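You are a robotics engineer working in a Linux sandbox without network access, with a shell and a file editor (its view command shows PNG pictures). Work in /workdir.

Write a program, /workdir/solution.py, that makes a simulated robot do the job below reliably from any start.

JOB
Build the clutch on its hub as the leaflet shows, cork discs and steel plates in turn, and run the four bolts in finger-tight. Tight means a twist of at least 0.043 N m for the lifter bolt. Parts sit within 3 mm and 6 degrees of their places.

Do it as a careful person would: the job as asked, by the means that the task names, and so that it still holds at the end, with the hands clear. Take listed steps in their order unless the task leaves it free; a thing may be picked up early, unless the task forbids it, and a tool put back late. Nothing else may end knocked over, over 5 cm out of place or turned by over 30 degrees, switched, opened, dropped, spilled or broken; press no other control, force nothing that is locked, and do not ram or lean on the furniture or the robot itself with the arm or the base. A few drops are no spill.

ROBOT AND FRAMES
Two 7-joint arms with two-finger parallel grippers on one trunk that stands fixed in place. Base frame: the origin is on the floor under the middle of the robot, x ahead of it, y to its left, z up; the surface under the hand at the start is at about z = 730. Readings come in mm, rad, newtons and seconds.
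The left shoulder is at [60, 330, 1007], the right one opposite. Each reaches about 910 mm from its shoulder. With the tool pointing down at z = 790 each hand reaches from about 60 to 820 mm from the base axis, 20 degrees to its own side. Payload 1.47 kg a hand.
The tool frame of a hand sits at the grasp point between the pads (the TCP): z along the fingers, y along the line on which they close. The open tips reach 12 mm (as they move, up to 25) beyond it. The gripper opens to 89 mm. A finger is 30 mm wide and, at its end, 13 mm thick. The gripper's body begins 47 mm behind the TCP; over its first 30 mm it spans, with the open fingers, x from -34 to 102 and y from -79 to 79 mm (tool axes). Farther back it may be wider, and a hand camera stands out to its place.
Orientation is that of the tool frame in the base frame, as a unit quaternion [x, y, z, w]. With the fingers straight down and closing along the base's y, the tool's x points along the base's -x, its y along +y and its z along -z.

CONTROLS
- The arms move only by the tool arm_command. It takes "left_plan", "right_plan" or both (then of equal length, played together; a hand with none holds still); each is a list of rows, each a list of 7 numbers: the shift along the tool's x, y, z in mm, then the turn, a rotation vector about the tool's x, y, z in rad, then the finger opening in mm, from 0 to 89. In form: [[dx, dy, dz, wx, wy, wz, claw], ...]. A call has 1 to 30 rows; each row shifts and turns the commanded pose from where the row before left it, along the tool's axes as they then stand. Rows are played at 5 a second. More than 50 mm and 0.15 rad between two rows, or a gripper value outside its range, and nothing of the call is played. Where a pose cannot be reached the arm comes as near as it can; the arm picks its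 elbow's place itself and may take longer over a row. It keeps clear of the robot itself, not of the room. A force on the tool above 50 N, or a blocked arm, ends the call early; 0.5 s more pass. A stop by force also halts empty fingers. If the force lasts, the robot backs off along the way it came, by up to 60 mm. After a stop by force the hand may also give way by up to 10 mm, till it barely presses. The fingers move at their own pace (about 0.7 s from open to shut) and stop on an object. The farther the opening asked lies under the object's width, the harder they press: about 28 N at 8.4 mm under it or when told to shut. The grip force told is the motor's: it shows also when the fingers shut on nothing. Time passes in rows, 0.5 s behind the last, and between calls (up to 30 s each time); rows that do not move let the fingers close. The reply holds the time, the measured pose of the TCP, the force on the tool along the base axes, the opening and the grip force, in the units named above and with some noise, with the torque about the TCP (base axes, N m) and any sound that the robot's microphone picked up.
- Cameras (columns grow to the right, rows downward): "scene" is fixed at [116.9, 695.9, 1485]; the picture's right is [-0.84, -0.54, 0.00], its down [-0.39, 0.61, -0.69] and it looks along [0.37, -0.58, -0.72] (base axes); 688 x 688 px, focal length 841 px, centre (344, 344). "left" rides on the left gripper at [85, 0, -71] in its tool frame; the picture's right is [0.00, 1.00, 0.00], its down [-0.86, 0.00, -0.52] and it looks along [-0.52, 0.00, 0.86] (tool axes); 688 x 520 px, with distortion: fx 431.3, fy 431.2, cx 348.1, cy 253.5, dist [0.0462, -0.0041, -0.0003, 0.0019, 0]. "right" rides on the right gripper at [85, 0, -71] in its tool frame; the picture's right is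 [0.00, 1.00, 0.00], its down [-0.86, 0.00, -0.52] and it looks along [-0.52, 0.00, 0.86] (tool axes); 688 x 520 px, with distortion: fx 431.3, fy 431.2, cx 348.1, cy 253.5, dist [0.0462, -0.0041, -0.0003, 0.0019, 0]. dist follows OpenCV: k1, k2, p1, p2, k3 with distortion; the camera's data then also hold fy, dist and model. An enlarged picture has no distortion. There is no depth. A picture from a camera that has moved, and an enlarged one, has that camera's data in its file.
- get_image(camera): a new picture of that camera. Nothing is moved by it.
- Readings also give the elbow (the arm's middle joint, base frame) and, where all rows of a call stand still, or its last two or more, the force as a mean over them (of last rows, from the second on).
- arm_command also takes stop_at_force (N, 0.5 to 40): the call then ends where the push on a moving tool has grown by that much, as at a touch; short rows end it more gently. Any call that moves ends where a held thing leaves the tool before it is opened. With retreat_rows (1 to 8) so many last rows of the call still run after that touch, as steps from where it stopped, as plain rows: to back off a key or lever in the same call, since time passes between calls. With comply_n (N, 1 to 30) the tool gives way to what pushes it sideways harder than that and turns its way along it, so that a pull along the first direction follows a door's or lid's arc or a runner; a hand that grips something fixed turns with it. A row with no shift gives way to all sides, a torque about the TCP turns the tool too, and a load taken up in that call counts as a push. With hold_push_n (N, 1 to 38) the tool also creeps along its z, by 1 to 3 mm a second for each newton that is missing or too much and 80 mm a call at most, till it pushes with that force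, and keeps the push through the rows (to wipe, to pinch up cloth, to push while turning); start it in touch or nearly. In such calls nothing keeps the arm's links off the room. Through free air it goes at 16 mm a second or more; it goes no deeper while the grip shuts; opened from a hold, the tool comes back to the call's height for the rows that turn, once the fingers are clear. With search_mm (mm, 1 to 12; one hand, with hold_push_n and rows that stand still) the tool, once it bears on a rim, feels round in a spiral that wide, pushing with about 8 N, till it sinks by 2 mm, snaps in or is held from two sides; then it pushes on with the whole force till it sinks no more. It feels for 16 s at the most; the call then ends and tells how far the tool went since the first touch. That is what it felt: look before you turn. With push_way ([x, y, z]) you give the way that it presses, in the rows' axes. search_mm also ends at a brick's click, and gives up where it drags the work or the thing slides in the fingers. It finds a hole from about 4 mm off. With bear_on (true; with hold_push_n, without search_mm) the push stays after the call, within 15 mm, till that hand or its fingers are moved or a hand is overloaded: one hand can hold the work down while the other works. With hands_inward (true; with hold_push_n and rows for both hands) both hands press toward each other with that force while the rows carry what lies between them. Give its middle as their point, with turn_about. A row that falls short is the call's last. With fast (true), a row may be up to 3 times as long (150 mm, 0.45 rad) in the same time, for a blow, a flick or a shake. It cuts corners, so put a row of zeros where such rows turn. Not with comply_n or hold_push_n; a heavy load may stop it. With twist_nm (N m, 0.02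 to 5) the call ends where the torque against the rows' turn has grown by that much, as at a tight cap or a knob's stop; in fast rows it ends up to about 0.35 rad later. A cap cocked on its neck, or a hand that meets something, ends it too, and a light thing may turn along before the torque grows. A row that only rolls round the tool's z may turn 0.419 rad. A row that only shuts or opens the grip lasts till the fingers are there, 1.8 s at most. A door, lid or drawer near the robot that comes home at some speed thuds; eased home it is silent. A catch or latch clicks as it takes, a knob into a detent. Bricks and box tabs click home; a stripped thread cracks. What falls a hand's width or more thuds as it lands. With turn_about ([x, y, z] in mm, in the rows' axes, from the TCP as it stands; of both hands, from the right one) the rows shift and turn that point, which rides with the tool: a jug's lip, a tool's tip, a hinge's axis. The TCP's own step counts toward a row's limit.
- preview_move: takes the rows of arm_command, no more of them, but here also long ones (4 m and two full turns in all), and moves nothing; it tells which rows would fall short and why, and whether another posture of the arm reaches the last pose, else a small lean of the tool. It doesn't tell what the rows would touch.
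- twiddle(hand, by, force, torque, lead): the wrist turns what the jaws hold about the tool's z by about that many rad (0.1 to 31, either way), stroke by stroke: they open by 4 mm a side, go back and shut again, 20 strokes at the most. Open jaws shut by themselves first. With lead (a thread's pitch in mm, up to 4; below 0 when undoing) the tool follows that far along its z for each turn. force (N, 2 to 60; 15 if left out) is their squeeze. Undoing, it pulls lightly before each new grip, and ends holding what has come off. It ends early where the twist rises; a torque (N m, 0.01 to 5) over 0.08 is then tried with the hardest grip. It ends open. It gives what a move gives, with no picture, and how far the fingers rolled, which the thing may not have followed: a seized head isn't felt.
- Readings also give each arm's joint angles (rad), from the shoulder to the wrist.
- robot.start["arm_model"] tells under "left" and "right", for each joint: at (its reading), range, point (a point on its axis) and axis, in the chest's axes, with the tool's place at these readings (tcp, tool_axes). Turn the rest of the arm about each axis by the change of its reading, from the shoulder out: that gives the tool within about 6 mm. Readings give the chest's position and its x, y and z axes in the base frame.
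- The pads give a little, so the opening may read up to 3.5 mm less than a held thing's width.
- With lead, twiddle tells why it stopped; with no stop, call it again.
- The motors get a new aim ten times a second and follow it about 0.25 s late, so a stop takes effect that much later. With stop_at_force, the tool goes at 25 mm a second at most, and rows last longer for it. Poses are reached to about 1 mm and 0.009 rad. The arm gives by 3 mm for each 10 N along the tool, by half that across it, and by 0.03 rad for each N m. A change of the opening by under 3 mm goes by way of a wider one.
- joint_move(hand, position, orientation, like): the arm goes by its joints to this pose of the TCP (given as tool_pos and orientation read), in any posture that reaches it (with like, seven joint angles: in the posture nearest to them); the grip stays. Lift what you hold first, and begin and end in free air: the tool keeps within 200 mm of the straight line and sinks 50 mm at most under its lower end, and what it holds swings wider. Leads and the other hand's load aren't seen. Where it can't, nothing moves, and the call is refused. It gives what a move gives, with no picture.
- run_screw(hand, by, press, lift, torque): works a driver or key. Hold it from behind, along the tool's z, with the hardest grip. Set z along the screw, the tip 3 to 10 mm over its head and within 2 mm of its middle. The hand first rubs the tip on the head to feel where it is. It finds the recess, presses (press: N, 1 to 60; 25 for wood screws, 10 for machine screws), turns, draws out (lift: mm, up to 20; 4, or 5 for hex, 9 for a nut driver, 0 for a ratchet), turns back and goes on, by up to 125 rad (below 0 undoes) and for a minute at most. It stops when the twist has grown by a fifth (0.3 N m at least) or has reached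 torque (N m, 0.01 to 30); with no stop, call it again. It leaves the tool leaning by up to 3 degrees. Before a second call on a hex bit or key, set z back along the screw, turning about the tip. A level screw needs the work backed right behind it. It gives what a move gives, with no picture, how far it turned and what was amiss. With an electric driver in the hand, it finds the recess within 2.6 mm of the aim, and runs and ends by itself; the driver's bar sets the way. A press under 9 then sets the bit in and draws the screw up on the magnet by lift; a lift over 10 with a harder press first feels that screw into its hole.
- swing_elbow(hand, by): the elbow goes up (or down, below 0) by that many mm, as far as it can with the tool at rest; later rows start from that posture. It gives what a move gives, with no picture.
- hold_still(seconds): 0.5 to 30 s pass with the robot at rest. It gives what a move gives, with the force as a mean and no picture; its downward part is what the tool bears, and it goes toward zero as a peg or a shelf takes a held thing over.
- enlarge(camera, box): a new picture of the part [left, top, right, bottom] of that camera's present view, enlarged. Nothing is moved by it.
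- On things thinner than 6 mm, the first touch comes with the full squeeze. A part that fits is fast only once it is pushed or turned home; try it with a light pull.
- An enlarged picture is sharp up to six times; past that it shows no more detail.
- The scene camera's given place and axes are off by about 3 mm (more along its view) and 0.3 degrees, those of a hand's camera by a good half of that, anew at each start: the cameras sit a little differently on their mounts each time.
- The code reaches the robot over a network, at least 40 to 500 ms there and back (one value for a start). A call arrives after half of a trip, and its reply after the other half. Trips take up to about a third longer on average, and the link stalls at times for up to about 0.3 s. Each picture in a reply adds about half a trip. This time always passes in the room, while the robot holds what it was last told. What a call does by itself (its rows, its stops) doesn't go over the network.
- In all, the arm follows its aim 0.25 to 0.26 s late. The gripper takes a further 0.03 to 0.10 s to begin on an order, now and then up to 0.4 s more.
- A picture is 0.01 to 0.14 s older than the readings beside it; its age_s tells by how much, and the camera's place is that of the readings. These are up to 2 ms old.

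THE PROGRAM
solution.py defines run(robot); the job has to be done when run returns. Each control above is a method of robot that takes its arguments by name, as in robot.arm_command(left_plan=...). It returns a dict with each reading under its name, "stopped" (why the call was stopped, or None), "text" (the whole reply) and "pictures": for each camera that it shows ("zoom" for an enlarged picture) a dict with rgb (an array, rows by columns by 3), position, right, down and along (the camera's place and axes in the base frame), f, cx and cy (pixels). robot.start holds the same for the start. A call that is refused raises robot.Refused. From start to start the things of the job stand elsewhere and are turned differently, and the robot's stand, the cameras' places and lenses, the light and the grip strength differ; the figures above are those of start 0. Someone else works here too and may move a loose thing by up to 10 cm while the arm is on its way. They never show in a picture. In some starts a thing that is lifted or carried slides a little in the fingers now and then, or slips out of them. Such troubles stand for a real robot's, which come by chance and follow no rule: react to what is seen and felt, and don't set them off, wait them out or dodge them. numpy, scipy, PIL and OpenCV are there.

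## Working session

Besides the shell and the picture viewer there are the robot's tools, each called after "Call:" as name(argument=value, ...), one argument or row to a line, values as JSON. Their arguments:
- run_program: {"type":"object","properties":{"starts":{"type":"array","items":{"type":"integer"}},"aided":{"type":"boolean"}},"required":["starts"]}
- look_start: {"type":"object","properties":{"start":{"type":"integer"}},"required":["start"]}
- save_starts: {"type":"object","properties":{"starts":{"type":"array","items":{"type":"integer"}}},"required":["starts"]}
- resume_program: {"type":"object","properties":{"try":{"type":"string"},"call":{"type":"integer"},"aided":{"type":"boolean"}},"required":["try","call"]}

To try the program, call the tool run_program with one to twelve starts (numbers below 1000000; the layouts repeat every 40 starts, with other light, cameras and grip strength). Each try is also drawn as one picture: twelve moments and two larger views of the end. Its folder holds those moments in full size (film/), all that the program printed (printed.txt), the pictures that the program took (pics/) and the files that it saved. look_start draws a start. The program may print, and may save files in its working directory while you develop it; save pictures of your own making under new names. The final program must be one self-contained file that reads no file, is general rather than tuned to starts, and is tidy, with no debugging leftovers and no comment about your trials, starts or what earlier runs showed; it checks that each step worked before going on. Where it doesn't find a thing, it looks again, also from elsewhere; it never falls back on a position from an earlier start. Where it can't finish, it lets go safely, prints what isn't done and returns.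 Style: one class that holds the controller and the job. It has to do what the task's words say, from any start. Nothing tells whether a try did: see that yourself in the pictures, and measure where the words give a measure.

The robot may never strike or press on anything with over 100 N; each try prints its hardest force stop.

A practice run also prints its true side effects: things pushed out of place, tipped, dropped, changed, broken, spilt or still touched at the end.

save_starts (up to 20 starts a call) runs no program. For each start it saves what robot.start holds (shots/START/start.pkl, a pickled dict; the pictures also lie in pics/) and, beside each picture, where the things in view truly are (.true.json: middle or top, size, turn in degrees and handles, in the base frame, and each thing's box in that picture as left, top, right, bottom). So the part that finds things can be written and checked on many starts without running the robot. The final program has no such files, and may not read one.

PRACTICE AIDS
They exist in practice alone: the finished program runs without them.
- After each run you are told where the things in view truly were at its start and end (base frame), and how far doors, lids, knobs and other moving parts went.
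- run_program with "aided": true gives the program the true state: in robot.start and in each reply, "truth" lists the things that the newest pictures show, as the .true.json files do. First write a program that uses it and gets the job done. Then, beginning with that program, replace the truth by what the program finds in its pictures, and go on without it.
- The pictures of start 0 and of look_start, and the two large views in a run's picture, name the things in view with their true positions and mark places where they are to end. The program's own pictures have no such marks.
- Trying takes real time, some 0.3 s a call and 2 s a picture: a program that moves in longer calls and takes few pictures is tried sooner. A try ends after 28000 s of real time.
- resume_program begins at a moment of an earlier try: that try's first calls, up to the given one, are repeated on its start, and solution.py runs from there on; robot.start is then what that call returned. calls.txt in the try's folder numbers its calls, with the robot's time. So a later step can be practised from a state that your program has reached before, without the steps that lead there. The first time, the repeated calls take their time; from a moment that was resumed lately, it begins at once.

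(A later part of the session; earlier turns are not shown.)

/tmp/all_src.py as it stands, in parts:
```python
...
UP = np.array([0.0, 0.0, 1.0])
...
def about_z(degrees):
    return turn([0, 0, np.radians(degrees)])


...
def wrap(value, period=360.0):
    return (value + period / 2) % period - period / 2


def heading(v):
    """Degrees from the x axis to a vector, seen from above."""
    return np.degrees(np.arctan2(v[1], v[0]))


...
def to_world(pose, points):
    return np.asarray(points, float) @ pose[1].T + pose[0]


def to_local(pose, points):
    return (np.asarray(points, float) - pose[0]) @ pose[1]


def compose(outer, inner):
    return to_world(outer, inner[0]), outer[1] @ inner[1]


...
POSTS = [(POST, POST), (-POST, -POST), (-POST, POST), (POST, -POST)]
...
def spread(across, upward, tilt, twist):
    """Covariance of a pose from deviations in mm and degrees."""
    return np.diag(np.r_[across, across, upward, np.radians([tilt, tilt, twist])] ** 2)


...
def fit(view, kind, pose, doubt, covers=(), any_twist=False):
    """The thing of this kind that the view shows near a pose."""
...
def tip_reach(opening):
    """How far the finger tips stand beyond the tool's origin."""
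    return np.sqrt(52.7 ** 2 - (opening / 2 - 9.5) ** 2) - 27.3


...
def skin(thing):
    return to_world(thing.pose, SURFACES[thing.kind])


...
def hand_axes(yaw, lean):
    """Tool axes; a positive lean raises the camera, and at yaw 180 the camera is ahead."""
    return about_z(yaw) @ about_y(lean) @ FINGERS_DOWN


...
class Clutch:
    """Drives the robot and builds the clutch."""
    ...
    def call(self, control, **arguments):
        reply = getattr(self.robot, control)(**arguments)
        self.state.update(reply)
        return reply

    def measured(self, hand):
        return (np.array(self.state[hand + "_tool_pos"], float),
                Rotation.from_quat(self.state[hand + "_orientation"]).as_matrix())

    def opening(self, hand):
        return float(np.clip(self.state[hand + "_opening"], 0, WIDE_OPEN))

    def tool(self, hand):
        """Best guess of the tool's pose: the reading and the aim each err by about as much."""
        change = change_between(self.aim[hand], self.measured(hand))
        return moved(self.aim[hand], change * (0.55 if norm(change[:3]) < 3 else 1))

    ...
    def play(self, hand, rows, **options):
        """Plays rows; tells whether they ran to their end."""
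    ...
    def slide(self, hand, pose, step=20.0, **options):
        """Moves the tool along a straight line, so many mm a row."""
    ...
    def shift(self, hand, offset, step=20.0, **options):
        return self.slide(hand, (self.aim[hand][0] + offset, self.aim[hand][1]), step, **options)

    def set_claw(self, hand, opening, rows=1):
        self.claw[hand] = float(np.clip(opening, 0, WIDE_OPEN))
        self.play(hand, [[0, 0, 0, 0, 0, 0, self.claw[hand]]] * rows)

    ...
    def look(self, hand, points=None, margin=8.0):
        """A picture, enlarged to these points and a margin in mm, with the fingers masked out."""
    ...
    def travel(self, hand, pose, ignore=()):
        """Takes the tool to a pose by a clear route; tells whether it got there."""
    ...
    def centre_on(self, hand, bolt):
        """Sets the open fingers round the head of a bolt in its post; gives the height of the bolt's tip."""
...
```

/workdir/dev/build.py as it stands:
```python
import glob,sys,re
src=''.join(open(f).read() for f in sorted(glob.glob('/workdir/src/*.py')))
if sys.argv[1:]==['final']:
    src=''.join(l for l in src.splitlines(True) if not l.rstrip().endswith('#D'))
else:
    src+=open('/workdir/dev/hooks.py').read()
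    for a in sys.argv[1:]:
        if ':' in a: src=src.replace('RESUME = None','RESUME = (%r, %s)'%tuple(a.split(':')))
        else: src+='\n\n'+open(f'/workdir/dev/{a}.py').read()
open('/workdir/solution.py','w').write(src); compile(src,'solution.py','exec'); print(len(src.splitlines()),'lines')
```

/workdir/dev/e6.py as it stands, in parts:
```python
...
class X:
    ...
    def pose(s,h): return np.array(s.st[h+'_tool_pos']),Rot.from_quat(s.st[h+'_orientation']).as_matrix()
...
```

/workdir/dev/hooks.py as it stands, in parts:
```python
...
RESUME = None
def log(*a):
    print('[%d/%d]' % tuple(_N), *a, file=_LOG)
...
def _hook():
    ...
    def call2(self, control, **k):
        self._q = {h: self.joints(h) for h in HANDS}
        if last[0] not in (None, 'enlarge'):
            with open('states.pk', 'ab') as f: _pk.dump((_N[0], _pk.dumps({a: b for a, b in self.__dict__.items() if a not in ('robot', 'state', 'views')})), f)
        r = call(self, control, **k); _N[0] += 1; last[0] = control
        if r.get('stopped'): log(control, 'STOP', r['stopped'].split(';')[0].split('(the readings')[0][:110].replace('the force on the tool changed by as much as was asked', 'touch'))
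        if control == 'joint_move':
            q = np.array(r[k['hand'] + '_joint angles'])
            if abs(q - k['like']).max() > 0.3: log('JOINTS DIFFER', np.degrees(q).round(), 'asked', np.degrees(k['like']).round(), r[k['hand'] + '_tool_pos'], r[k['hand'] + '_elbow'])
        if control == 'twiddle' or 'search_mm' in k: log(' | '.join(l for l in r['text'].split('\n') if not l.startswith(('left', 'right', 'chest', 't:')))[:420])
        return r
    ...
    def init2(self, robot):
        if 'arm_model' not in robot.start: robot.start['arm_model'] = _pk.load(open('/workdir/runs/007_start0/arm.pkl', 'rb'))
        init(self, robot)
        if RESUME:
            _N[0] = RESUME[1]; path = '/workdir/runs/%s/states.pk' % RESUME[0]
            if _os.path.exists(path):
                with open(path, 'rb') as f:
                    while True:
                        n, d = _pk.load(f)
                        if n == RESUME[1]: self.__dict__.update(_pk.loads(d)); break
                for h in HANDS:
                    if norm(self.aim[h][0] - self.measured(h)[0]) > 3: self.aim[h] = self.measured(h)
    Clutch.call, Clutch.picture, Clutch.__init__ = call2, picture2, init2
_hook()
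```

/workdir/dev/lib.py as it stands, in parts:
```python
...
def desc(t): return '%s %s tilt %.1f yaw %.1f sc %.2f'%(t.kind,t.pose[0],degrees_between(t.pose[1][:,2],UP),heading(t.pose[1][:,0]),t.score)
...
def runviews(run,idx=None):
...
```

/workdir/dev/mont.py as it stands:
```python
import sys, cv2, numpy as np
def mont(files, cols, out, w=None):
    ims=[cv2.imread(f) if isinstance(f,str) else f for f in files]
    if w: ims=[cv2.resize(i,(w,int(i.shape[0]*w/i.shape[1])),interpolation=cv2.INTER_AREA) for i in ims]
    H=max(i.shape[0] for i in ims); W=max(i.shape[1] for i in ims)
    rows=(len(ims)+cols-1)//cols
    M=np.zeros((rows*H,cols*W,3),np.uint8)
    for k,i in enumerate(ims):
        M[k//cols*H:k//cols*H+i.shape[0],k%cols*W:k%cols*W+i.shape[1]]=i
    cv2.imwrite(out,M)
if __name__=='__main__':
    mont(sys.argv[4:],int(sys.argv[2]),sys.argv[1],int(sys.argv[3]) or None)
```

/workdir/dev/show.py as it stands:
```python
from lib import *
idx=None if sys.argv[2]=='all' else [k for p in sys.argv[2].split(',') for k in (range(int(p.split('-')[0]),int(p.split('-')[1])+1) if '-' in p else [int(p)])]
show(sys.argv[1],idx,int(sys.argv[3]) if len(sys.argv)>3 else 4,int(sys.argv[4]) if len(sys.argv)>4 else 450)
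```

```bash
cd /workdir && cat runs/040_start0/log.txt | cut -c1-170; cd dev; python3 show.py 040 all 2 900
```

```text
[601/0] travel right 1 [ 430. -317.  960.] [  2. -19.  -0. 137.  -0.  62.   2.]
[602/0] travel left 1 [454.45  37.62 865.74] [ 14.  17.   0. 127.  74.  66.  74.]
[603/0] True
[604/1] star [430.57 -25.63 805.81] tilt 0.2 yaw -0.1 sc 0.73
[604/1]     bolt [444.89 -10.62 798.54] tilt 0.1 yaw -19.3 sc 0.43 [14.28 15.02 -7.31]
[604/1]     bolt [414.76 -40.36 798.82] tilt 0.7 yaw 26.6 sc 0.40 [-15.81 -14.75  -6.94]
[604/1]     bolt [414.77 -10.43 798.16] tilt 1.6 yaw 76.0 sc 0.49 [-15.84  15.17  -7.61]
[604/1]     bolt [445.06 -40.32 797.32] tilt 0.7 yaw -38.3 sc 0.37 [ 14.49 -14.67  -8.53]
[604/1] travel left 1 [409.    44.94 857.98] [ 28.  -1.  -0. 155. 134.  45.  70.]
[605/1] True
[606/2] star [430.76 -25.09 805.66] tilt 0.2 yaw -0.3 sc 0.72
[606/2]     bolt [445.11 -10.43 799.62] tilt 0.3 yaw -21.6 sc 0.58 [14.27 14.72 -6.09]
[606/2]     bolt [414.92 -40.2  799.4 ] tilt 0.6 yaw 19.1 sc 0.41 [-15.77 -15.2   -6.21]
[606/2]     bolt [415.03 -10.13 798.01] tilt 1.2 yaw 71.2 sc 0.45 [-15.8   14.86  -7.67]
[606/2]     bolt [444.15 -40.85 797.34] tilt 0.7 yaw -73.3 sc 0.38 [ 13.47 -15.71  -8.29]
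[606/2] travel left 1 [430. 330. 960.] [  0. -19.   0. 137.   0.  62.   0.]
[607/2] travel right 1 [455.6  -93.82 866.2 ] [  6.  16.   0. 129.  68.  70.  72.]
[608/2] True
[609/3] star [429.84 -25.68 806.39] tilt 0.2 yaw -0.1 sc 0.63
[609/3]     bolt [444.39 -10.58 800.15] tilt 0.3 yaw -24.2 sc 0.65 [14.49 15.13 -6.3 ]
[609/3]     bolt [414.4  -40.25 799.96] tilt 0.4 yaw 29.1 sc 0.59 [-15.43 -14.62  -6.35]
[609/3]     bolt [414.99 -10.92 798.02] tilt 1.9 yaw 78.7 sc 0.56 [-14.92  14.71  -8.33]
[609/3]     bolt [444.08 -40.15 798.53] tilt 0.3 yaw -55.7 sc 0.59 [ 14.25 -14.44  -7.89]
[609/3] travel right 1 [487.06 -63.54 871.32] [12. 41.  0. 87. 42. 97. 56.]
[610/3] True
[611/4] star [430.3  -25.48 806.83] tilt 0.1 yaw 0.0 sc 0.74
[611/4]     bolt [444.45 -10.82 800.58] tilt 0.0 yaw -21.7 sc 0.63 [14.14 14.65 -6.28]
[611/4]     bolt [414.64 -40.27 800.53] tilt 0.5 yaw 31.4 sc 0.62 [-15.68 -14.79  -6.26]
[611/4]     bolt [414.83 -10.8  799.18] tilt 1.6 yaw 73.7 sc 0.54 [-15.48  14.69  -7.62]
[611/4]     bolt [444.35 -40.34 798.95] tilt 0.3 yaw -53.4 sc 0.60 [ 14.03 -14.87  -7.9 ]
```

View /workdir/view/a.png

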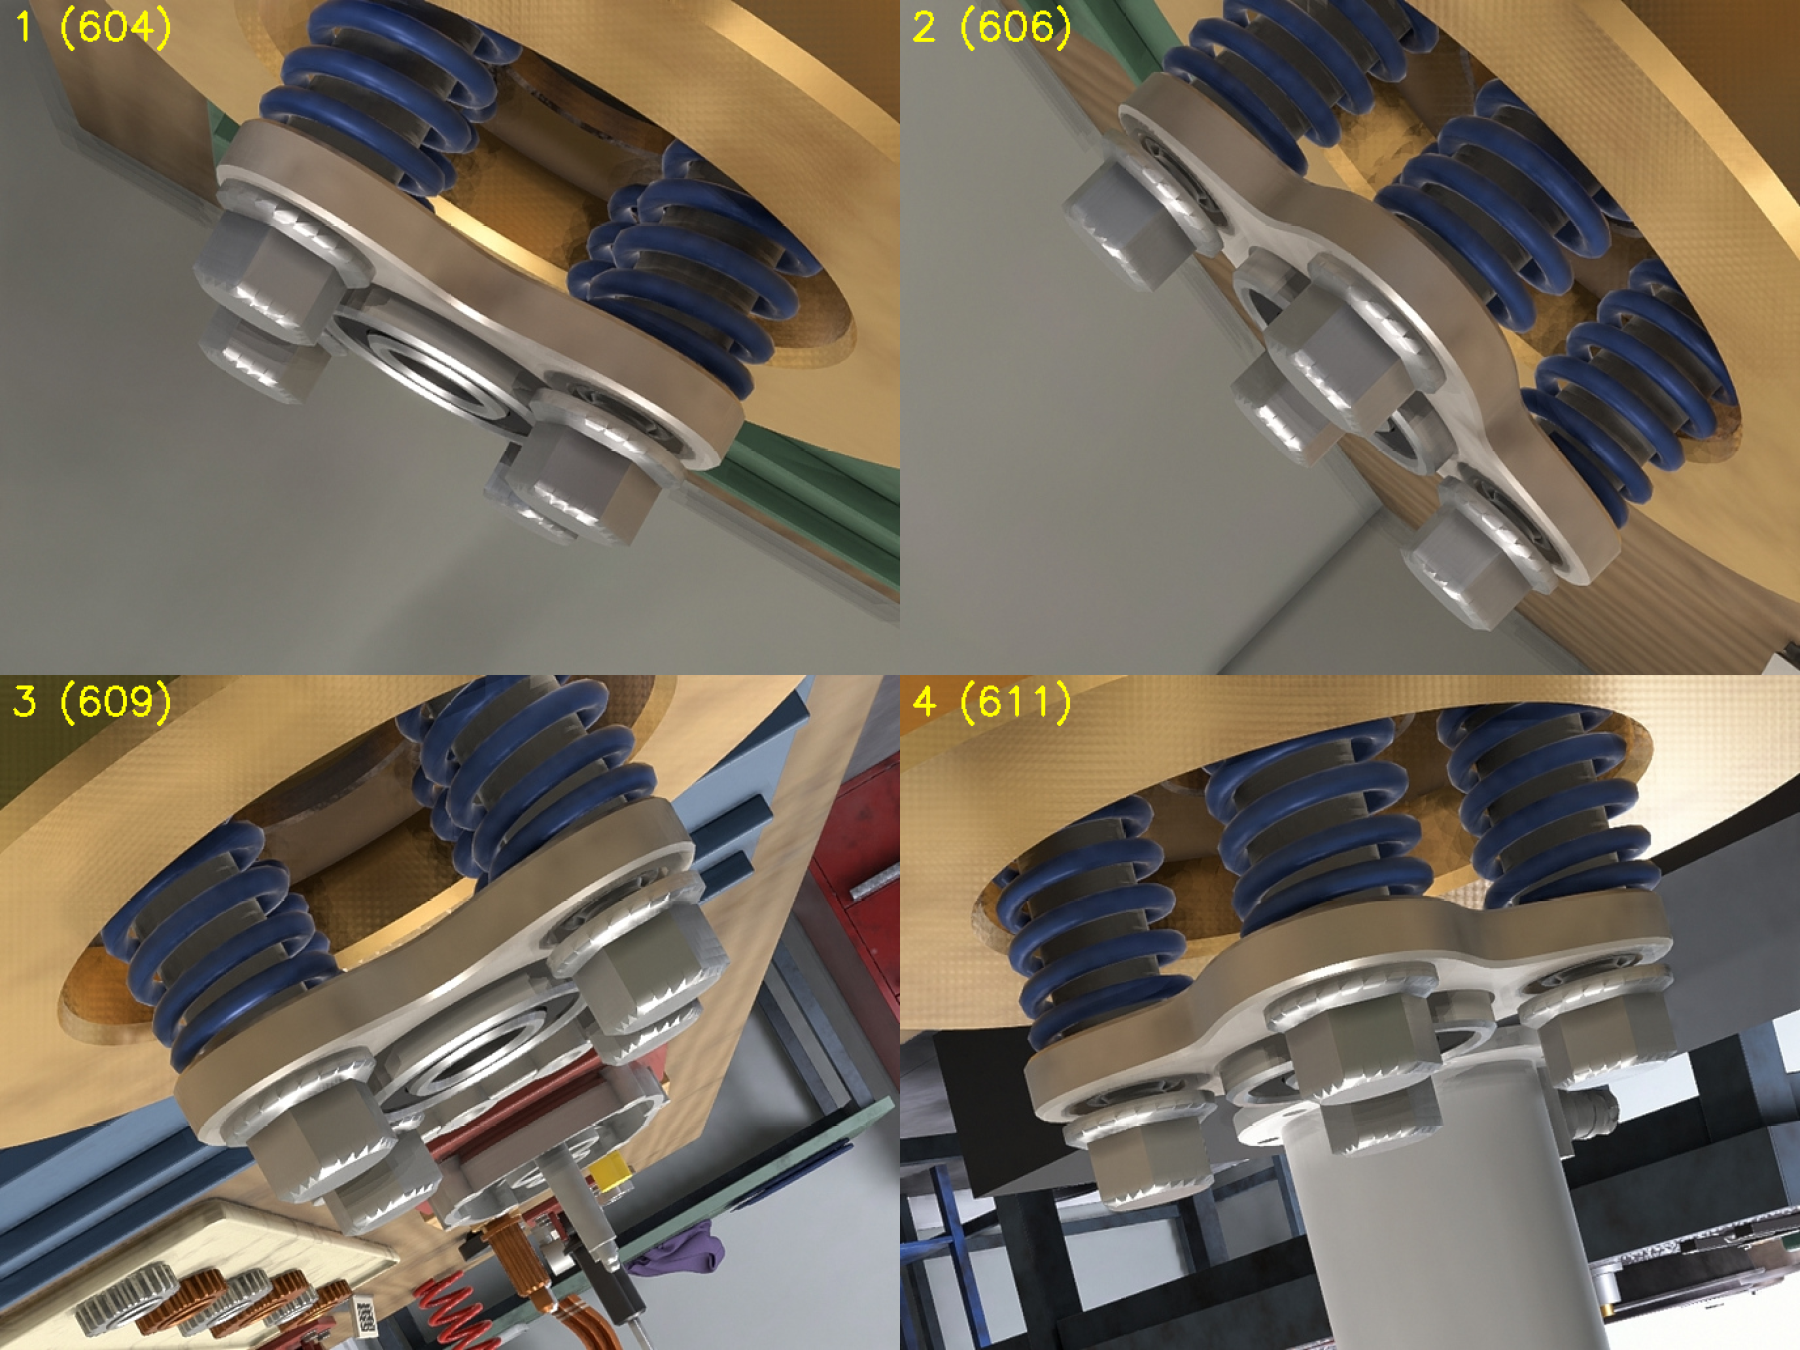

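```bash
cd /workdir && cat > dev/x5.py <<'E'
def run(robot):
    c=Clutch(robot); h='right'; star=[t for t in c.built if t.kind=='star'][0]; bolts=[t for t in c.built if t.kind=='bolt']; b=bolts[1]
    def tr():
        return [(t['centre'],t['yaw']) for t in c.state.get('truth') or [] if 'bolt' in t['name']]
    def still():
        r=c.call('hold_still',seconds=1); return np.array(r[h+'_force']),np.array(r[h+'_torque'])
    c.set_claw(h,18); c.travel(h,(b.pose[0]+(tip_reach(10)+26)*UP,hand_axes(180,0))); c.centre_on(h,b); log(tr(),still())
    a=wrap(heading(b.pose[1][:,0])-heading(c.tool(h)[1][:,1]),60); c.slide(h,(c.aim[h][0]+UP*1.5,about_z(a)@c.aim[h][1]))
    c.set_claw(h,5,3); log('grip',c.opening(h),c.state[h+'_finger_force'],still())
    for k in range(14):
        d=.03 if k<6 else .2
        c.play(h,[[0,0,0,0,0,d,5]]); F=still(); log(k,'yaw %.1f aim %.1f'%(heading(c.measured(h)[1][:,1]),heading(c.aim[h][1][:,1])),c.opening(h),*F,c.state.get('sound'))
        if k in(5,9,13): c.look(h,skin(star),5); log(tr())
    c.set_claw(h,18)
    for k in range(2):
        r=c.call('twiddle',hand=h,by=12,force=15,torque=.12,lead=1.0); log(r['text']); c.aim[h]=c.measured(h); c.look(h,skin(star),5); log(tr())
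E
python3 dev/build.py x3 x5 039_start0:601
```

```text
1316 lines
```

Call:
resume_program(
  try="039_start0",
  call=601,
  aided=true,
)

```text
start 0: the program ran to its end; ended at 1583 s after 47 calls; force stops 0; side effects: none; picture: runs/041_start0/film.png
truly, at the start (base frame, mm): cork clutch disc middle [474.0, 383.0, 744.0], turned 106.0 degrees; steel clutch plate middle [481.0, -411.0, 741.0], turned -176.0 degrees; cork clutch disc middle [396.0, 196.0, 744.0], turned 178.0 degrees; steel clutch plate middle [370.0, -107.0, 738.0], turned -40.0 degrees; cork clutch disc middle [597.0, 355.0, 741.0], turned -44.0 degrees; steel clutch plate middle [563.0, -309.0, 741.0], turned -100.0 degrees; cork clutch disc middle [503.0, 240.0, 744.0], turned -172.0 degrees; gold pressure plate middle [418.0, -262.0, 749.0], turned 74.0 degrees; blue coil spring middle [515.0, -84.0, 741.0], turned -16.0 degrees; blue coil spring middle [641.0, -110.0, 747.0], turned 123.0 degrees; blue coil spring middle [672.0, 117.0, 741.0], turned -106.0 degrees; blue coil spring middle [618.0, 57.0, 747.0], turned -165.0 degrees; star plate middle [493.0, 38.0, 743.0], turned 93.0 degrees; lifter bolt middle [718.0, -96.0, 741.0], turned 109.0 degrees; lifter bolt middle [332.0, 49.0, 741.0], turned 38.0 degrees; lifter bolt middle [709.0, -281.0, 741.0], turned 83.0 degrees
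truly, at the end (base frame, mm): cork clutch disc middle [430.0, -25.0, 775.0], turned 0.0 degrees; steel clutch plate middle [430.0, -24.0, 773.0], turned -89.0 degrees; cork clutch disc middle [430.0, -25.0, 766.0], turned 91.0 degrees; steel clutch plate middle [429.0, -25.0, 778.0], turned -31.0 degrees; cork clutch disc middle [429.0, -26.0, 780.0], turned -90.0 degrees; steel clutch plate middle [430.0, -25.0, 769.0], turned -29.0 degrees; cork clutch disc middle [430.0, -25.0, 771.0], turned -151.0 degrees; gold pressure plate middle [430.0, -25.0, 788.0], turned 90.0 degrees; blue coil spring middle [445.0, -11.0, 795.0], turned -18.0 degrees; blue coil spring middle [416.0, -9.0, 795.0], turned 156.0 degrees; blue coil spring middle [445.0, -41.0, 795.0], turned -137.0 degrees; blue coil spring middle [415.0, -40.0, 795.0], turned 179.0 degrees; star plate middle [430.0, -25.0, 810.0], turned 90.0 degrees; lifter bolt middle [445.0, -40.0, 809.0], turned -84.0 degrees; lifter bolt middle [445.0, -10.0, 810.0], turned 70.0 degrees; lifter bolt middle [415.0, -10.0, 809.0], turned -136.0 degrees
```

```bash
cd /workdir && cat runs/041_start0/log.txt | grep -v '^left\|^chest\|joint\|elbow'| cut -c1-220
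```

```text
[602/0] travel right 1 [414.95 -40.45 850.82] [ 39.   7.  -0. 129.   0.  44.  39.]
[604/1]   centre bolt [414.69 -39.96 800.25] tilt 0.4 yaw 29.3 sc 0.72 [-14.96 -15.2   62.24] hub sc 0.67
[604/1]     miss [-0.29  1.04 -9.95] [0.0, 0.4, -0.2]
[606/2]   centre bolt [414.56 -39.66 799.56] tilt 0.1 yaw 29.4 sc 0.69 [-15.06 -14.9   61.51] hub sc 0.67
[606/2]     miss [-0.55 -0.98 -0.39] [0.0, 0.4, 0.9]
[608/3]   centre bolt [413.98 -39.93 799.72] tilt 0.2 yaw 29.4 sc 0.69 [-15.03 -14.96  61.68] hub sc 0.69
[608/3]     miss [ 0.17 -0.51 -0.7 ] [0.1, 0.3, 0.3]
[609/3] [([445.0, -40.0, 809.0], -85.0), ([445.0, -10.0, 810.0], 70.0), ([415.0, -10.0, 809.0], -136.0)] (array([-0.5,  0.9,  0.4]), array([ 0.  , -0.02, -0.04]))
[612/3] grip 9.8 17.8 (array([-0.7,  0.4, -0.5]), array([ 0.  , -0.01,  0.02]))
[614/3] 0 yaw -92.1 aim -92.3 9.8 [ 0.8  0.1 -0.2] [ 0.05  0.01 -0.02] None
[616/3] 1 yaw -94.0 aim -94.1 9.8 [-0.5  0.4 -0.3] [-0.02  0.01 -0.05] None
[618/3] 2 yaw -95.6 aim -95.8 9.8 [-0.6  2.4 -0.6] [0.06 0.   0.03] None
[620/3] 3 yaw -97.1 aim -97.5 9.8 [ 1.2  3.2 -1.8] [ 0.09 -0.06  0.02] None
[622/3] 4 yaw -99.2 aim -99.2 9.8 [ 2.2  1.8 -1.8] [ 0.07 -0.01  0.02] None
[624/3] 5 yaw -100.8 aim -100.9 9.8 [ 2.4  3.  -3.1] [ 0.05 -0.03 -0.03] None
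[625/4] [([445.0, -40.0, 809.0], -85.0), ([445.0, -10.0, 810.0], 70.0), ([415.0, -10.0, 809.0], -136.0)]
[627/4] 6 yaw -112.5 aim -112.4 9.8 [ 3.1  5.9 -5.7] [ 0.11 -0.09  0.  ] None
[629/4] 7 yaw -123.6 aim -123.8 9.8 [ 1.7  3.5 -1.9] [ 0.07 -0.03  0.02] None
[631/4] 8 yaw -135.2 aim -135.3 9.8 [ 2.7  4.2 -4.4] [ 0.07 -0.08 -0.02] None
[633/4] 9 yaw -146.8 aim -146.8 9.8 [ 1.6  2.8 -0.8] [ 0.06 -0.06  0.  ] None
[634/5] [([445.0, -40.0, 809.0], -85.0), ([445.0, -10.0, 810.0], 70.0), ([415.0, -10.0, 809.0], -136.0)]
[636/5] 10 yaw -158.2 aim -158.2 9.8 [ 2.6  4.4 -3.5] [ 0.09 -0.07  0.  ] None
[638/5] 11 yaw -169.5 aim -169.7 9.8 [ 2.   4.  -3.2] [ 0.1  -0.04  0.01] None
[640/5] 12 yaw 179.0 aim 178.9 9.8 [ 3.5  3.8 -4.5] [ 0.12 -0.04 -0.01] None
[642/5] 13 yaw 167.5 aim 167.4 9.8 [ 2.4  3.8 -3.4] [ 0.12 -0.04  0.02] None
[643/6] [([445.0, -40.0, 809.0], -85.0), ([445.0, -10.0, 810.0], 70.0), ([415.0, -10.0, 809.0], -136.0)]
[645/6] twiddle STOP the twist at the wrist rose to the torque asked for
[645/6] fingers rolled: 8.308 | strokes: 5 | stopped: the twist at the wrist rose to the torque asked for
[645/6] t: 1571.8
right_tool_pos: [415.0, -39.9, 841.1]
right_orientation: [0.987, 0.163, -0.006, 0.0]
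right_force: [-0.6, -0.2, -0.9]
right_mean force: [-0.02, -0.22, 0.19]
right_torque: [-0.01, 0.04, -0.01]
right_opening: 15.9
right_finger_force: 0.1
fingers rolled: 8.308
strokes: 5
stopped: the twist at the wrist rose to the torque asked for
[646/7] [([445.0, -40.0, 809.0], -85.0), ([445.0, -10.0, 810.0], 70.0), ([415.0, -10.0, 809.0], -136.0)]
[647/7] twiddle STOP the twist at the wrist rose to the torque asked for
[647/7] fingers rolled: 0.035 | strokes: 2 | stopped: the twist at the wrist rose to the torque asked for
[647/7] t: 1582.6
right_tool_pos: [415.1, -39.9, 841.0]
right_orientation: [0.993, 0.114, -0.006, -0.001]
right_force: [0.0, 0.4, 0.5]
right_mean force: [0.17, -0.09, 0.15]
right_torque: [0.0, 0.01, 0.01]
right_opening: 15.9
right_finger_force: 0.0
fingers rolled: 0.035
strokes: 2
stopped: the twist at the wrist rose to the torque asked for
[648/8] [([445.0, -40.0, 809.0], -84.0), ([445.0, -10.0, 810.0], 70.0), ([415.0, -10.0, 809.0], -136.0)]
```

```bash
cd /workdir && cat > dev/x5.py <<'E'
def run(robot):
    c=Clutch(robot); h='left'; star=[t for t in c.built if t.kind=='star'][0]; b=Record(kind='bolt',pose=compose(c.hub.pose,(np.array([*POSTS[0],61.5]),np.eye(3))))
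    def still():
        r=c.call('hold_still',seconds=1); return np.array(r[h+'_mean force']),np.array(r[h+'_torque'])
    def see():
        v=c.look(h,skin(star),8); s=fit(v,'star',star.pose,spread(1,1,.3,1),[b]); f=fit(v,'bolt',b.pose,spread(.7,1,1,1),any_twist=True)
        log('tip',to_local(c.hub.pose,to_world(v.tool,[0,0,tip_reach(10)])),'star',to_local(c.hub.pose,s.pose[0]),'bolt',to_local(c.hub.pose,f.pose[0]),'yaw %.0f hand %.0f'%(heading(f.pose[1][:,0]),heading(v.tool[1][:,1])),c.opening(h),*still())
    see(); c.set_claw(h,5,3); see()
    for k in range(5):
        c.play(h,[[0,0,0,0,0,.04,5]]); log(k,'yaw %.1f aim %.1f'%(heading(c.measured(h)[1][:,1]),heading(c.aim[h][1][:,1])),c.opening(h),*still())
    see(); c.set_claw(h,17,2); see()
    for k in range(6):
        c.shift(h,-.7*UP); log('down',to_local(c.hub.pose,to_world(c.measured(h),[0,0,tip_reach(17)])),*still())
    see(); c.shift(h,4.2*UP); see()
    for k in range(3):
        r=c.call('twiddle',hand=h,by=2,force=15,torque=.12,lead=1.0); c.aim[h]=c.measured(h); c.claw[h]=16; see(); c.shift(h,UP*.8)
E
python3 dev/build.py x3 x5 037_start0:430; sed -n 426,432p runs/037_start0/calls.txt
```

```text
1316 lines
426 643.9 s enlarge
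427 644.9 s arm_command
428 644.9 s enlarge
429 663.0 s twiddle
430 663.0 s enlarge
431 664.0 s arm_command
432 664.1 s enlarge
```

Call:
resume_program(
  try="037_start0",
  call=430,
)

```text
start 0: the program crashed; ended at 663 s after 0 calls; force stops 0; side effects: none; picture: runs/042_start0/film.png
truly, at the start (base frame, mm): cork clutch disc middle [474.0, 383.0, 744.0], turned 106.0 degrees; steel clutch plate middle [481.0, -411.0, 741.0], turned -176.0 degrees; cork clutch disc middle [396.0, 196.0, 744.0], turned 178.0 degrees; steel clutch plate middle [370.0, -107.0, 738.0], turned -40.0 degrees; cork clutch disc middle [597.0, 355.0, 741.0], turned -44.0 degrees; steel clutch plate middle [563.0, -309.0, 741.0], turned -100.0 degrees; cork clutch disc middle [503.0, 240.0, 744.0], turned -172.0 degrees; gold pressure plate middle [418.0, -262.0, 749.0], turned 74.0 degrees; blue coil spring middle [515.0, -84.0, 741.0], turned -16.0 degrees; blue coil spring middle [641.0, -110.0, 747.0], turned 123.0 degrees; blue coil spring middle [672.0, 117.0, 741.0], turned -106.0 degrees; blue coil spring middle [618.0, 57.0, 747.0], turned -165.0 degrees; star plate middle [493.0, 38.0, 743.0], turned 93.0 degrees; lifter bolt middle [718.0, -96.0, 741.0], turned 109.0 degrees; lifter bolt middle [332.0, 49.0, 741.0], turned 38.0 degrees; lifter bolt middle [709.0, -281.0, 741.0], turned 83.0 degrees
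truly, at the end (base frame, mm): cork clutch disc middle [430.0, -25.0, 775.0], turned 0.0 degrees; steel clutch plate middle [430.0, -24.0, 773.0], turned -89.0 degrees; cork clutch disc middle [430.0, -25.0, 766.0], turned 91.0 degrees; steel clutch plate middle [429.0, -25.0, 778.0], turned -31.0 degrees; cork clutch disc middle [429.0, -26.0, 780.0], turned -90.0 degrees; steel clutch plate middle [430.0, -25.0, 769.0], turned -29.0 degrees; cork clutch disc middle [430.0, -25.0, 771.0], turned -151.0 degrees; gold pressure plate middle [430.0, -25.0, 788.0], turned 90.0 degrees; blue coil spring middle [445.0, -11.0, 795.0], turned -17.0 degrees; blue coil spring middle [416.0, -10.0, 795.0], turned 156.0 degrees; blue coil spring middle [445.0, -41.0, 795.0], turned -135.0 degrees; blue coil spring middle [416.0, -40.0, 795.0], turned 179.0 degrees; star plate middle [430.0, -25.0, 810.0], turned 90.0 degrees; lifter bolt middle [718.0, -96.0, 741.0], turned 109.0 degrees; lifter bolt middle [445.0, -10.0, 810.0], turned 51.0 degrees; lifter bolt middle [709.0, -281.0, 741.0], turned 83.0 degrees
Traceback (most recent call last):
  File "solution.py", line 1302, in run
    c=Clutch(robot); h='left'; star=[t for t in c.built if t.kind=='star'][0]; b=Record(kind='bolt',pose=compose(c.hub.pose,(np.array([*POSTS[0],61.5]),np.eye(3))))
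  File "solution.py", line 1257, in init2
    init(self, robot)
    ~~~~^^^^^^^^^^^^^
  File "solution.py", line 739, in __init__
    self.arms = {hand: self.read_arm(hand) for hand in HANDS}
                       ~~~~~~~~~~~~~^^^^^^
  File "solution.py", line 753, in read_arm
    chest, points = np.array(self.state["chest position"], float), np.array(model["point"], float)
                             ~~~~~~~~~~^^^^^^^^^^^^^^^^^^
KeyError: 'chest position'
```

```bash
cd /workdir && cat runs/042_start0/log.txt | cut -c1-220; cat runs/042_start0/printed.txt | tail -5
```

```text
                       ~~~~~~~~~~~~~^^^^^^
  File "solution.py", line 753, in read_arm
    chest, points = np.array(self.state["chest position"], float), np.array(model["point"], float)
                             ~~~~~~~~~~^^^^^^^^^^^^^^^^^^
KeyError: 'chest position'
```

```bash
cd /workdir && python3 - <<'E'
p='dev/hooks.py'; s=open(p).read()
s=s.replace("        init(self, robot)\n","        extra = 'chest position' not in robot.start\n        if extra: robot.start.update(robot.hold_still(seconds=.5))\n        init(self, robot)\n")
s=s.replace("_N[0] = RESUME[1];","_N[0] = RESUME[1] + extra;")
s=s.replace("""                    while True:
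                        n, d = _pk.load(f)
                        if n == RESUME[1]: self.__dict__.update(_pk.loads(d)); break
""","""                    while True:
                        try: n, d = _pk.load(f)
                        except EOFError: break
                        if n <= RESUME[1]: keep = d
                    self.__dict__.update(_pk.loads(keep))
""")
open(p,'w').write(s)
E
python3 dev/build.py x3 x5 037_start0:430
```

```text
1320 lines
```

Call:
resume_program(
  try="037_start0",
  call=430,
)

```text
start 0: the program ran to its end; ended at 735 s after 50 calls; force stops 0; side effects: none; picture: runs/043_start0/film.png
truly, at the start (base frame, mm): cork clutch disc middle [474.0, 383.0, 744.0], turned 106.0 degrees; steel clutch plate middle [481.0, -411.0, 741.0], turned -176.0 degrees; cork clutch disc middle [396.0, 196.0, 744.0], turned 178.0 degrees; steel clutch plate middle [370.0, -107.0, 738.0], turned -40.0 degrees; cork clutch disc middle [597.0, 355.0, 741.0], turned -44.0 degrees; steel clutch plate middle [563.0, -309.0, 741.0], turned -100.0 degrees; cork clutch disc middle [503.0, 240.0, 744.0], turned -172.0 degrees; gold pressure plate middle [418.0, -262.0, 749.0], turned 74.0 degrees; blue coil spring middle [515.0, -84.0, 741.0], turned -16.0 degrees; blue coil spring middle [641.0, -110.0, 747.0], turned 123.0 degrees; blue coil spring middle [672.0, 117.0, 741.0], turned -106.0 degrees; blue coil spring middle [618.0, 57.0, 747.0], turned -165.0 degrees; star plate middle [493.0, 38.0, 743.0], turned 93.0 degrees; lifter bolt middle [718.0, -96.0, 741.0], turned 109.0 degrees; lifter bolt middle [332.0, 49.0, 741.0], turned 38.0 degrees; lifter bolt middle [709.0, -281.0, 741.0], turned 83.0 degrees
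truly, at the end (base frame, mm): cork clutch disc middle [430.0, -25.0, 775.0], turned 0.0 degrees; steel clutch plate middle [430.0, -24.0, 773.0], turned -89.0 degrees; cork clutch disc middle [430.0, -25.0, 766.0], turned 91.0 degrees; steel clutch plate middle [429.0, -25.0, 778.0], turned -31.0 degrees; cork clutch disc middle [429.0, -26.0, 780.0], turned -90.0 degrees; steel clutch plate middle [430.0, -25.0, 769.0], turned -29.0 degrees; cork clutch disc middle [430.0, -25.0, 771.0], turned -151.0 degrees; gold pressure plate middle [430.0, -25.0, 788.0], turned 90.0 degrees; blue coil spring middle [445.0, -11.0, 795.0], turned -17.0 degrees; blue coil spring middle [416.0, -10.0, 795.0], turned 156.0 degrees; blue coil spring middle [445.0, -40.0, 795.0], turned -135.0 degrees; blue coil spring middle [416.0, -40.0, 795.0], turned 179.0 degrees; star plate middle [430.0, -25.0, 810.0], turned 90.0 degrees; lifter bolt middle [718.0, -96.0, 741.0], turned 109.0 degrees; lifter bolt middle [445.0, -10.0, 810.0], turned 51.0 degrees; lifter bolt middle [709.0, -281.0, 741.0], turned 83.0 degrees
```

```bash
cd /workdir && cat runs/043_start0/log.txt | cut -c1-220; cat runs/043_start0/printed.txt | tail -5
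```

```text
[433/1] tip [14.8  15.36 79.04] star [ 0.34  0.8  67.73] bolt [14.93 15.24 61.24] yaw 20 hand -162 16.1 [ 0.16 -0.04  0.21] [-0.01  0.    0.  ]
[436/2] tip [14.83 15.31 79.04] star [ 0.35  0.75 67.72] bolt [14.93 15.08 61.44] yaw 20 hand -162 10.5 [-0.21  0.02 -0.05] [0.01 0.   0.03]
[438/2] 0 yaw -164.7 aim -164.7 10.5 [-0.04  0.24  0.04] [0.01 0.01 0.06]
[440/2] 1 yaw -167.1 aim -166.9 10.8 [ 0.35 -0.26  0.23] [-0.01 -0.01  0.05]
[442/2] 2 yaw -169.1 aim -169.2 10.8 [ 0.32 -0.1  -0.01] [0.01 0.   0.07]
[444/2] 3 yaw -171.6 aim -171.5 10.8 [-0.05  0.24  0.02] [ 0.   -0.01  0.1 ]
[446/2] 4 yaw -173.5 aim -173.8 11.3 [ 0.   -0.07 -0.17] [-0.01 -0.03  0.08]
[448/3] tip [15.44 15.7  78.27] star [ 1.04  0.46 67.06] bolt [15.56 14.85 60.72] yaw 20 hand -174 11.3 [-0.17 -0.22 -0.18] [0.02 0.   0.07]
[451/4] tip [15.5  15.7  78.27] star [ 1.09  0.45 67.06] bolt [15.53 14.81 60.72] yaw 20 hand -174 17.4 [-0.07  0.08 -0.11] [0.02 0.03 0.01]
[453/4] down [13.5  15.42 78.53] [ 0.08 -0.06 -0.03] [ 0.02 -0.02  0.02]
[455/4] down [12.9  15.92 77.73] [ 0.   -0.08 -0.08] [0.01 0.03 0.01]
[457/4] down [14.17 14.38 76.63] [-0.09 -0.04 -0.07] [ 0.01 -0.03 -0.01]
[459/4] down [14.34 14.48 76.83] [-0.18 -0.12  0.  ] [-0.02  0.01 -0.02]
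[461/4] down [14.44 14.28 76.13] [ 0.13 -0.25  0.77] [-0.02  0.   -0.01]
[463/4] down [14.4  14.42 76.13] [-0.13  0.23  2.62] [0.02 0.05 0.02]
[465/5] tip [14.41 14.42 76.31] star [ 0.1   0.72 68.61] bolt [14.76 15.36 61.86] yaw 22 hand -174 17.1 [-0.24  0.2   2.54] [-0.03  0.05  0.01]
[468/6] tip [15.28 16.06 81.01] star [ 0.67  0.98 69.16] bolt [15.28 15.48 62.24] yaw 22 hand -174 17.1 [-0.06  0.01  0.22] [ 0.02 -0.03 -0.04]
[469/6] twiddle STOP the twist at the wrist rose to the torque asked for
[469/6] fingers rolled: 0.698 | strokes: 2 | stopped: the twist at the wrist rose to the torque asked for
[471/7] tip [15.77 16.43 78.91] star [ 0.34  1.14 67.94] bolt [14.86 15.28 61.6 ] yaw 20 hand 139 17.1 [0.06 0.   0.06] [-0.01  0.01 -0.03]
[473/7] twiddle STOP the grip shut on nothing
[473/7] fingers rolled: 0.0 | strokes: 0 | stopped: the grip shut on nothing
[475/8] tip [15.97 16.93 83.01] star [ 0.99  1.37 69.24] bolt [14.85 14.85 61.5 ] yaw 0 hand 139 0.1 [ 0.05 -0.01  0.01] [0.01 0.   0.01]
[477/8] twiddle STOP the jaws are shut, and hold nothing
[477/8] fingers rolled: 0.0 | strokes: 0 | stopped: the jaws are shut, and hold nothing
[479/9] tip [15.07 16.13 83.81] star [ 0.13  0.61 69.03] bolt [14.85 14.85 61.5 ] yaw 0 hand 139 0.0 [ 0.23  0.12 -0.06] [ 0.05  0.01 -0.02]
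```

```bash
cd /workdir && python3 - <<'E'
p='dev/hooks.py'; s=open(p).read()
s=s.replace("        if control == 'joint_move':","        for key in r:\n            if 'sound' in key or 'heard' in key: log('SOUND', r[key])\n        if control == 'joint_move':")
open(p,'w').write(s)
E
cat > dev/x5.py <<'E'
def run(robot):
    c=Clutch(robot); h='left'; star=[t for t in c.built if t.kind=='star'][0]; b=Record(kind='bolt',pose=compose(c.hub.pose,(np.array([*POSTS[0],65]),np.eye(3)))); c.claw[h]=16
    def tr():
        return [(t['centre'],t['yaw']) for t in c.state.get('truth') or [] if 'bolt' in t['name'] and t['centre'][2]>790]
    for by in (9,31,31,31):
        r=c.call('twiddle',hand=h,by=by,force=15,torque=.12,lead=1.0); c.aim[h]=c.measured(h); c.centre_on(h,b); log(tr())
    for tq in (.2,.3,.5):
        r=c.call('twiddle',hand=h,by=10,force=30,torque=tq,lead=1.0); c.aim[h]=c.measured(h); c.centre_on(h,b); log(tr())
E
python3 dev/build.py x3 x5 037_start0:423
```

```text
1314 lines
```

Call:
resume_program(
  try="037_start0",
  call=423,
  aided=true,
)

```text
start 0: the program ran to its end; ended at 859 s after 26 calls; force stops 0; side effects: none; picture: runs/044_start0/film.png
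truly, at the start (base frame, mm): cork clutch disc middle [474.0, 383.0, 744.0], turned 106.0 degrees; steel clutch plate middle [481.0, -411.0, 741.0], turned -176.0 degrees; cork clutch disc middle [396.0, 196.0, 744.0], turned 178.0 degrees; steel clutch plate middle [370.0, -107.0, 738.0], turned -40.0 degrees; cork clutch disc middle [597.0, 355.0, 741.0], turned -44.0 degrees; steel clutch plate middle [563.0, -309.0, 741.0], turned -100.0 degrees; cork clutch disc middle [503.0, 240.0, 744.0], turned -172.0 degrees; gold pressure plate middle [418.0, -262.0, 749.0], turned 74.0 degrees; blue coil spring middle [515.0, -84.0, 741.0], turned -16.0 degrees; blue coil spring middle [641.0, -110.0, 747.0], turned 123.0 degrees; blue coil spring middle [672.0, 117.0, 741.0], turned -106.0 degrees; blue coil spring middle [618.0, 57.0, 747.0], turned -165.0 degrees; star plate middle [493.0, 38.0, 743.0], turned 93.0 degrees; lifter bolt middle [718.0, -96.0, 741.0], turned 109.0 degrees; lifter bolt middle [332.0, 49.0, 741.0], turned 38.0 degrees; lifter bolt middle [709.0, -281.0, 741.0], turned 83.0 degrees
truly, at the end (base frame, mm): cork clutch disc middle [430.0, -25.0, 775.0], turned 0.0 degrees; steel clutch plate middle [430.0, -24.0, 773.0], turned -89.0 degrees; cork clutch disc middle [430.0, -25.0, 766.0], turned 91.0 degrees; steel clutch plate middle [429.0, -25.0, 778.0], turned -31.0 degrees; cork clutch disc middle [429.0, -26.0, 780.0], turned -90.0 degrees; steel clutch plate middle [430.0, -25.0, 769.0], turned -29.0 degrees; cork clutch disc middle [430.0, -25.0, 771.0], turned -151.0 degrees; gold pressure plate middle [430.0, -25.0, 788.0], turned 90.0 degrees; blue coil spring middle [445.0, -11.0, 795.0], turned -17.0 degrees; blue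 coil spring middle [416.0, -10.0, 795.0], turned 156.0 degrees; blue coil spring middle [445.0, -41.0, 795.0], turned -135.0 degrees; blue coil spring middle [416.0, -40.0, 795.0], turned 179.0 degrees; star plate middle [430.0, -25.0, 810.0], turned 90.0 degrees; lifter bolt middle [718.0, -96.0, 741.0], turned 109.0 degrees; lifter bolt middle [445.0, -10.0, 810.0], turned 51.0 degrees; lifter bolt middle [709.0, -281.0, 741.0], turned 83.0 degrees
```

```bash
cd /workdir && cat runs/044_start0/log.txt | grep -v STOP | cut -c1-220; cat runs/044_start0/printed.txt | tail -5
```

```text
[424/0] fingers rolled: 9.006 | strokes: 4
[425/1]   centre bolt [444.43 -10.   801.88] tilt 0.1 yaw -1.1 sc 0.73 [14.81 14.83 63.77] hub sc 0.65
[425/1]     miss [ 0.18 -0.   -0.63] [0.6, -0.2, 0.8]
[425/1] [([445.0, -10.0, 812.0], -92.0)]
[426/1] fingers rolled: 10.873 | strokes: 8 | stopped: the twist at the wrist rose to the torque asked for
[427/2]   centre bolt [444.56  -9.92 800.21] tilt 0.8 yaw 21.3 sc 0.62 [14.86 14.62 61.93] hub sc 0.73
[427/2]     miss [-0.04  0.56 -0.9 ] [-0.2, 0.0, 0.1]
[429/3]   centre bolt [444.07 -10.56 800.55] tilt 1.0 yaw 17.6 sc 0.63 [15.   14.59 62.12] hub sc 0.73
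[429/3]     miss [-0.88  0.13  0.04] [0.1, 0.0, -0.1]
[431/4]   centre bolt [445.24 -10.15 800.52] tilt 0.9 yaw 18.6 sc 0.64 [15.01 14.54 62.18] hub sc 0.67
[431/4]     miss [ 0.66 -0.   -0.23] [-0.4, -0.4, 0.2]
[431/4] [([445.0, -10.0, 810.0], 51.0)]
[432/4] fingers rolled: 1.815 | strokes: 4 | stopped: the twist at the wrist rose to the torque asked for
[433/5]   centre bolt [443.6  -10.48 799.5 ] tilt 0.2 yaw 20.8 sc 0.75 [14.94 14.81 61.27] hub sc 0.74
[433/5]     miss [-0.14  0.49 -1.01] [-0.2, 0.7, -0.2]
[435/6]   centre bolt [444.32 -10.2  799.26] tilt 0.1 yaw 20.7 sc 0.77 [14.9  14.86 61.14] hub sc 0.75
[435/6]     miss [0.29 0.01 0.04] [-0.6, 0.0, 0.9]
[435/6] [([445.0, -10.0, 810.0], 51.0)]
[436/6] fingers rolled: 2.862 | strokes: 4 | stopped: the twist at the wrist rose to the torque asked for
[437/7]   centre bolt [444.63 -10.01 798.8 ] tilt 0.2 yaw 20.8 sc 0.77 [14.76 14.86 60.91] hub sc 0.75
[437/7]     miss [ 0.06  0.19 -0.21] [-0.4, 0.4, 0.9]
[437/7] [([445.0, -10.0, 810.0], 51.0)]
[438/7] fingers rolled: 10.001 | strokes: 7
[439/8]   centre bolt [445.08  -9.96 799.03] tilt 0.5 yaw 20.8 sc 0.68 [15.06 14.75 61.2 ] hub sc 0.75
[439/8]     miss [-0.74 -0.37 -0.98] [0.3, -0.3, -0.2]
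[441/9]   centre bolt [444.68  -9.83 799.77] tilt 0.9 yaw 20.9 sc 0.66 [14.94 14.78 61.56] hub sc 0.74
[441/9]     miss [-0.59 -0.24  0.17] [-0.4, -0.5, -0.3]
[441/9] [([445.0, -10.0, 810.0], 51.0)]
[442/9] fingers rolled: 10.001 | strokes: 5
[443/10]   centre bolt [444.41  -9.93 799.76] tilt 1.0 yaw 21.7 sc 0.66 [14.88 14.79 61.79] hub sc 0.76
[443/10]     miss [ 1.16  0.59 -0.35] [-0.1, -0.4, -0.4]
[445/11]   centre bolt [444.9   -9.52 800.15] tilt 0.8 yaw 21.0 sc 0.68 [14.89 14.72 61.89] hub sc 0.75
[445/11]     miss [ 0.33 -0.02 -0.38] [0.3, -0.3, -0.1]
[445/11] [([445.0, -10.0, 810.0], 51.0)]
[446/11] fingers rolled: 10.001 | strokes: 4
[447/12]   centre bolt [444.9  -10.1  799.88] tilt 0.5 yaw 20.7 sc 0.70 [14.88 14.68 61.87] hub sc 0.73
[447/12]     miss [ 0.65  0.84 -0.53] [0.2, 0.1, 0.0]
[449/13]   centre bolt [444.44 -10.05 799.73] tilt 0.4 yaw 20.9 sc 0.70 [14.9  14.67 61.87] hub sc 0.73
[449/13]     miss [-0.22  0.31 -0.38] [0.8, 0.1, 0.5]
[449/13] [([445.0, -10.0, 810.0], 51.0)]
```

```bash
cd /workdir/dev && cat > q.py <<'E'
from lib import *
V=runviews('041'); hub=(np.array([429.8,-25.6,738.]),np.eye(3)); ims=[]
B=[Record(kind='bolt',pose=compose(hub,(np.array([*p,61]),np.eye(3)))) for p in POSTS]
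for i,v in V.items():
    s=fit(v,'star',(hub[0]+68.2*UP,np.eye(3)),spread(1,1,.3,1),B); 
    F=[fit(v,'bolt',(s.pose[0]+[*p,-7.2],np.eye(3)),spread(.5,1,1,1),any_twist=True) for p in POSTS]
    print(i,desc(s),[('%.1f %.0f %.2f'%(f.pose[0][2]-s.pose[0][2],heading(f.pose[1][:,0]),f.score)) for f in F])
    if i in(3,6,8): ims.append(v.rgb[...,::-1])
mont(ims,3,'/workdir/view/a.png',640)
E
python3 q.py; ls ../runs/044_start0; grep -n -i "star\|bolt" ../shots/0/pics/000_right.true.json | head -c 300
```

```text
1 star [430.16 -25.09 806.47] tilt 0.0 yaw 0.3 sc 0.68 ['-6.6 -20 0.59', '-6.2 -30 0.70', '-7.5 13 0.68', '-7.3 5 0.71']
2 star [429.83 -24.7  806.05] tilt 0.0 yaw -0.1 sc 0.63 ['-6.8 -22 0.67', '-6.6 -30 0.71', '-7.7 15 0.65', '-7.5 5 0.68']
3 star [429.4  -25.15 806.31] tilt 0.0 yaw 0.1 sc 0.68 ['-6.8 -20 0.72', '-6.5 -30 0.68', '-7.6 15 0.64', '-7.5 5 0.67']
4 star [430.26 -24.77 806.24] tilt 0.0 yaw 0.1 sc 0.69 ['-6.7 -30 0.61', '-6.4 20 0.64', '-7.6 13 0.65', '-7.4 3 0.67']
5 star [429.15 -25.27 806.43] tilt 0.0 yaw 0.3 sc 0.58 ['-6.8 -18 0.73', '-7.0 -25 0.69', '-7.2 0 0.00', '-8.1 5 0.80']
6 star [429.86 -25.41 806.34] tilt 0.0 yaw -0.1 sc 0.36 ['-7.2 0 0.00', '-7.2 -12 0.71', '-8.0 5 0.62', '-8.0 5 0.65']
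7 star [429.92 -24.83 806.13] tilt 0.0 yaw -0.1 sc 0.67 ['-6.6 -25 0.60', '-7.5 -10 0.69', '-7.7 13 0.69', '-7.7 5 0.66']
8 star [429.88 -24.75 806.06] tilt 0.0 yaw -0.0 sc 0.71 ['-6.8 -23 0.58', '-7.5 -15 0.66', '-7.6 13 0.68', '-7.5 5 0.68']
calls.txt
film
film.png
log.txt
pics
printed.txt
solution.py
states.pk
views.pk
1:{"time_s": 0.0, "things": [{"name": "cork clutch disc", "centre": [474.0, 383.0, 744.0], "size": [114.0, 114.0, 3.0], "yaw": 106.0, "tilt": 0, "foot_top_z": [743.0, 746.0]}, {"name": "steel clutch plate", "centre": [481.0, -411.0, 741.0], "size": [102.0, 102.0, 2.0], "yaw": -176.0, "tilt": 12, "fo
```

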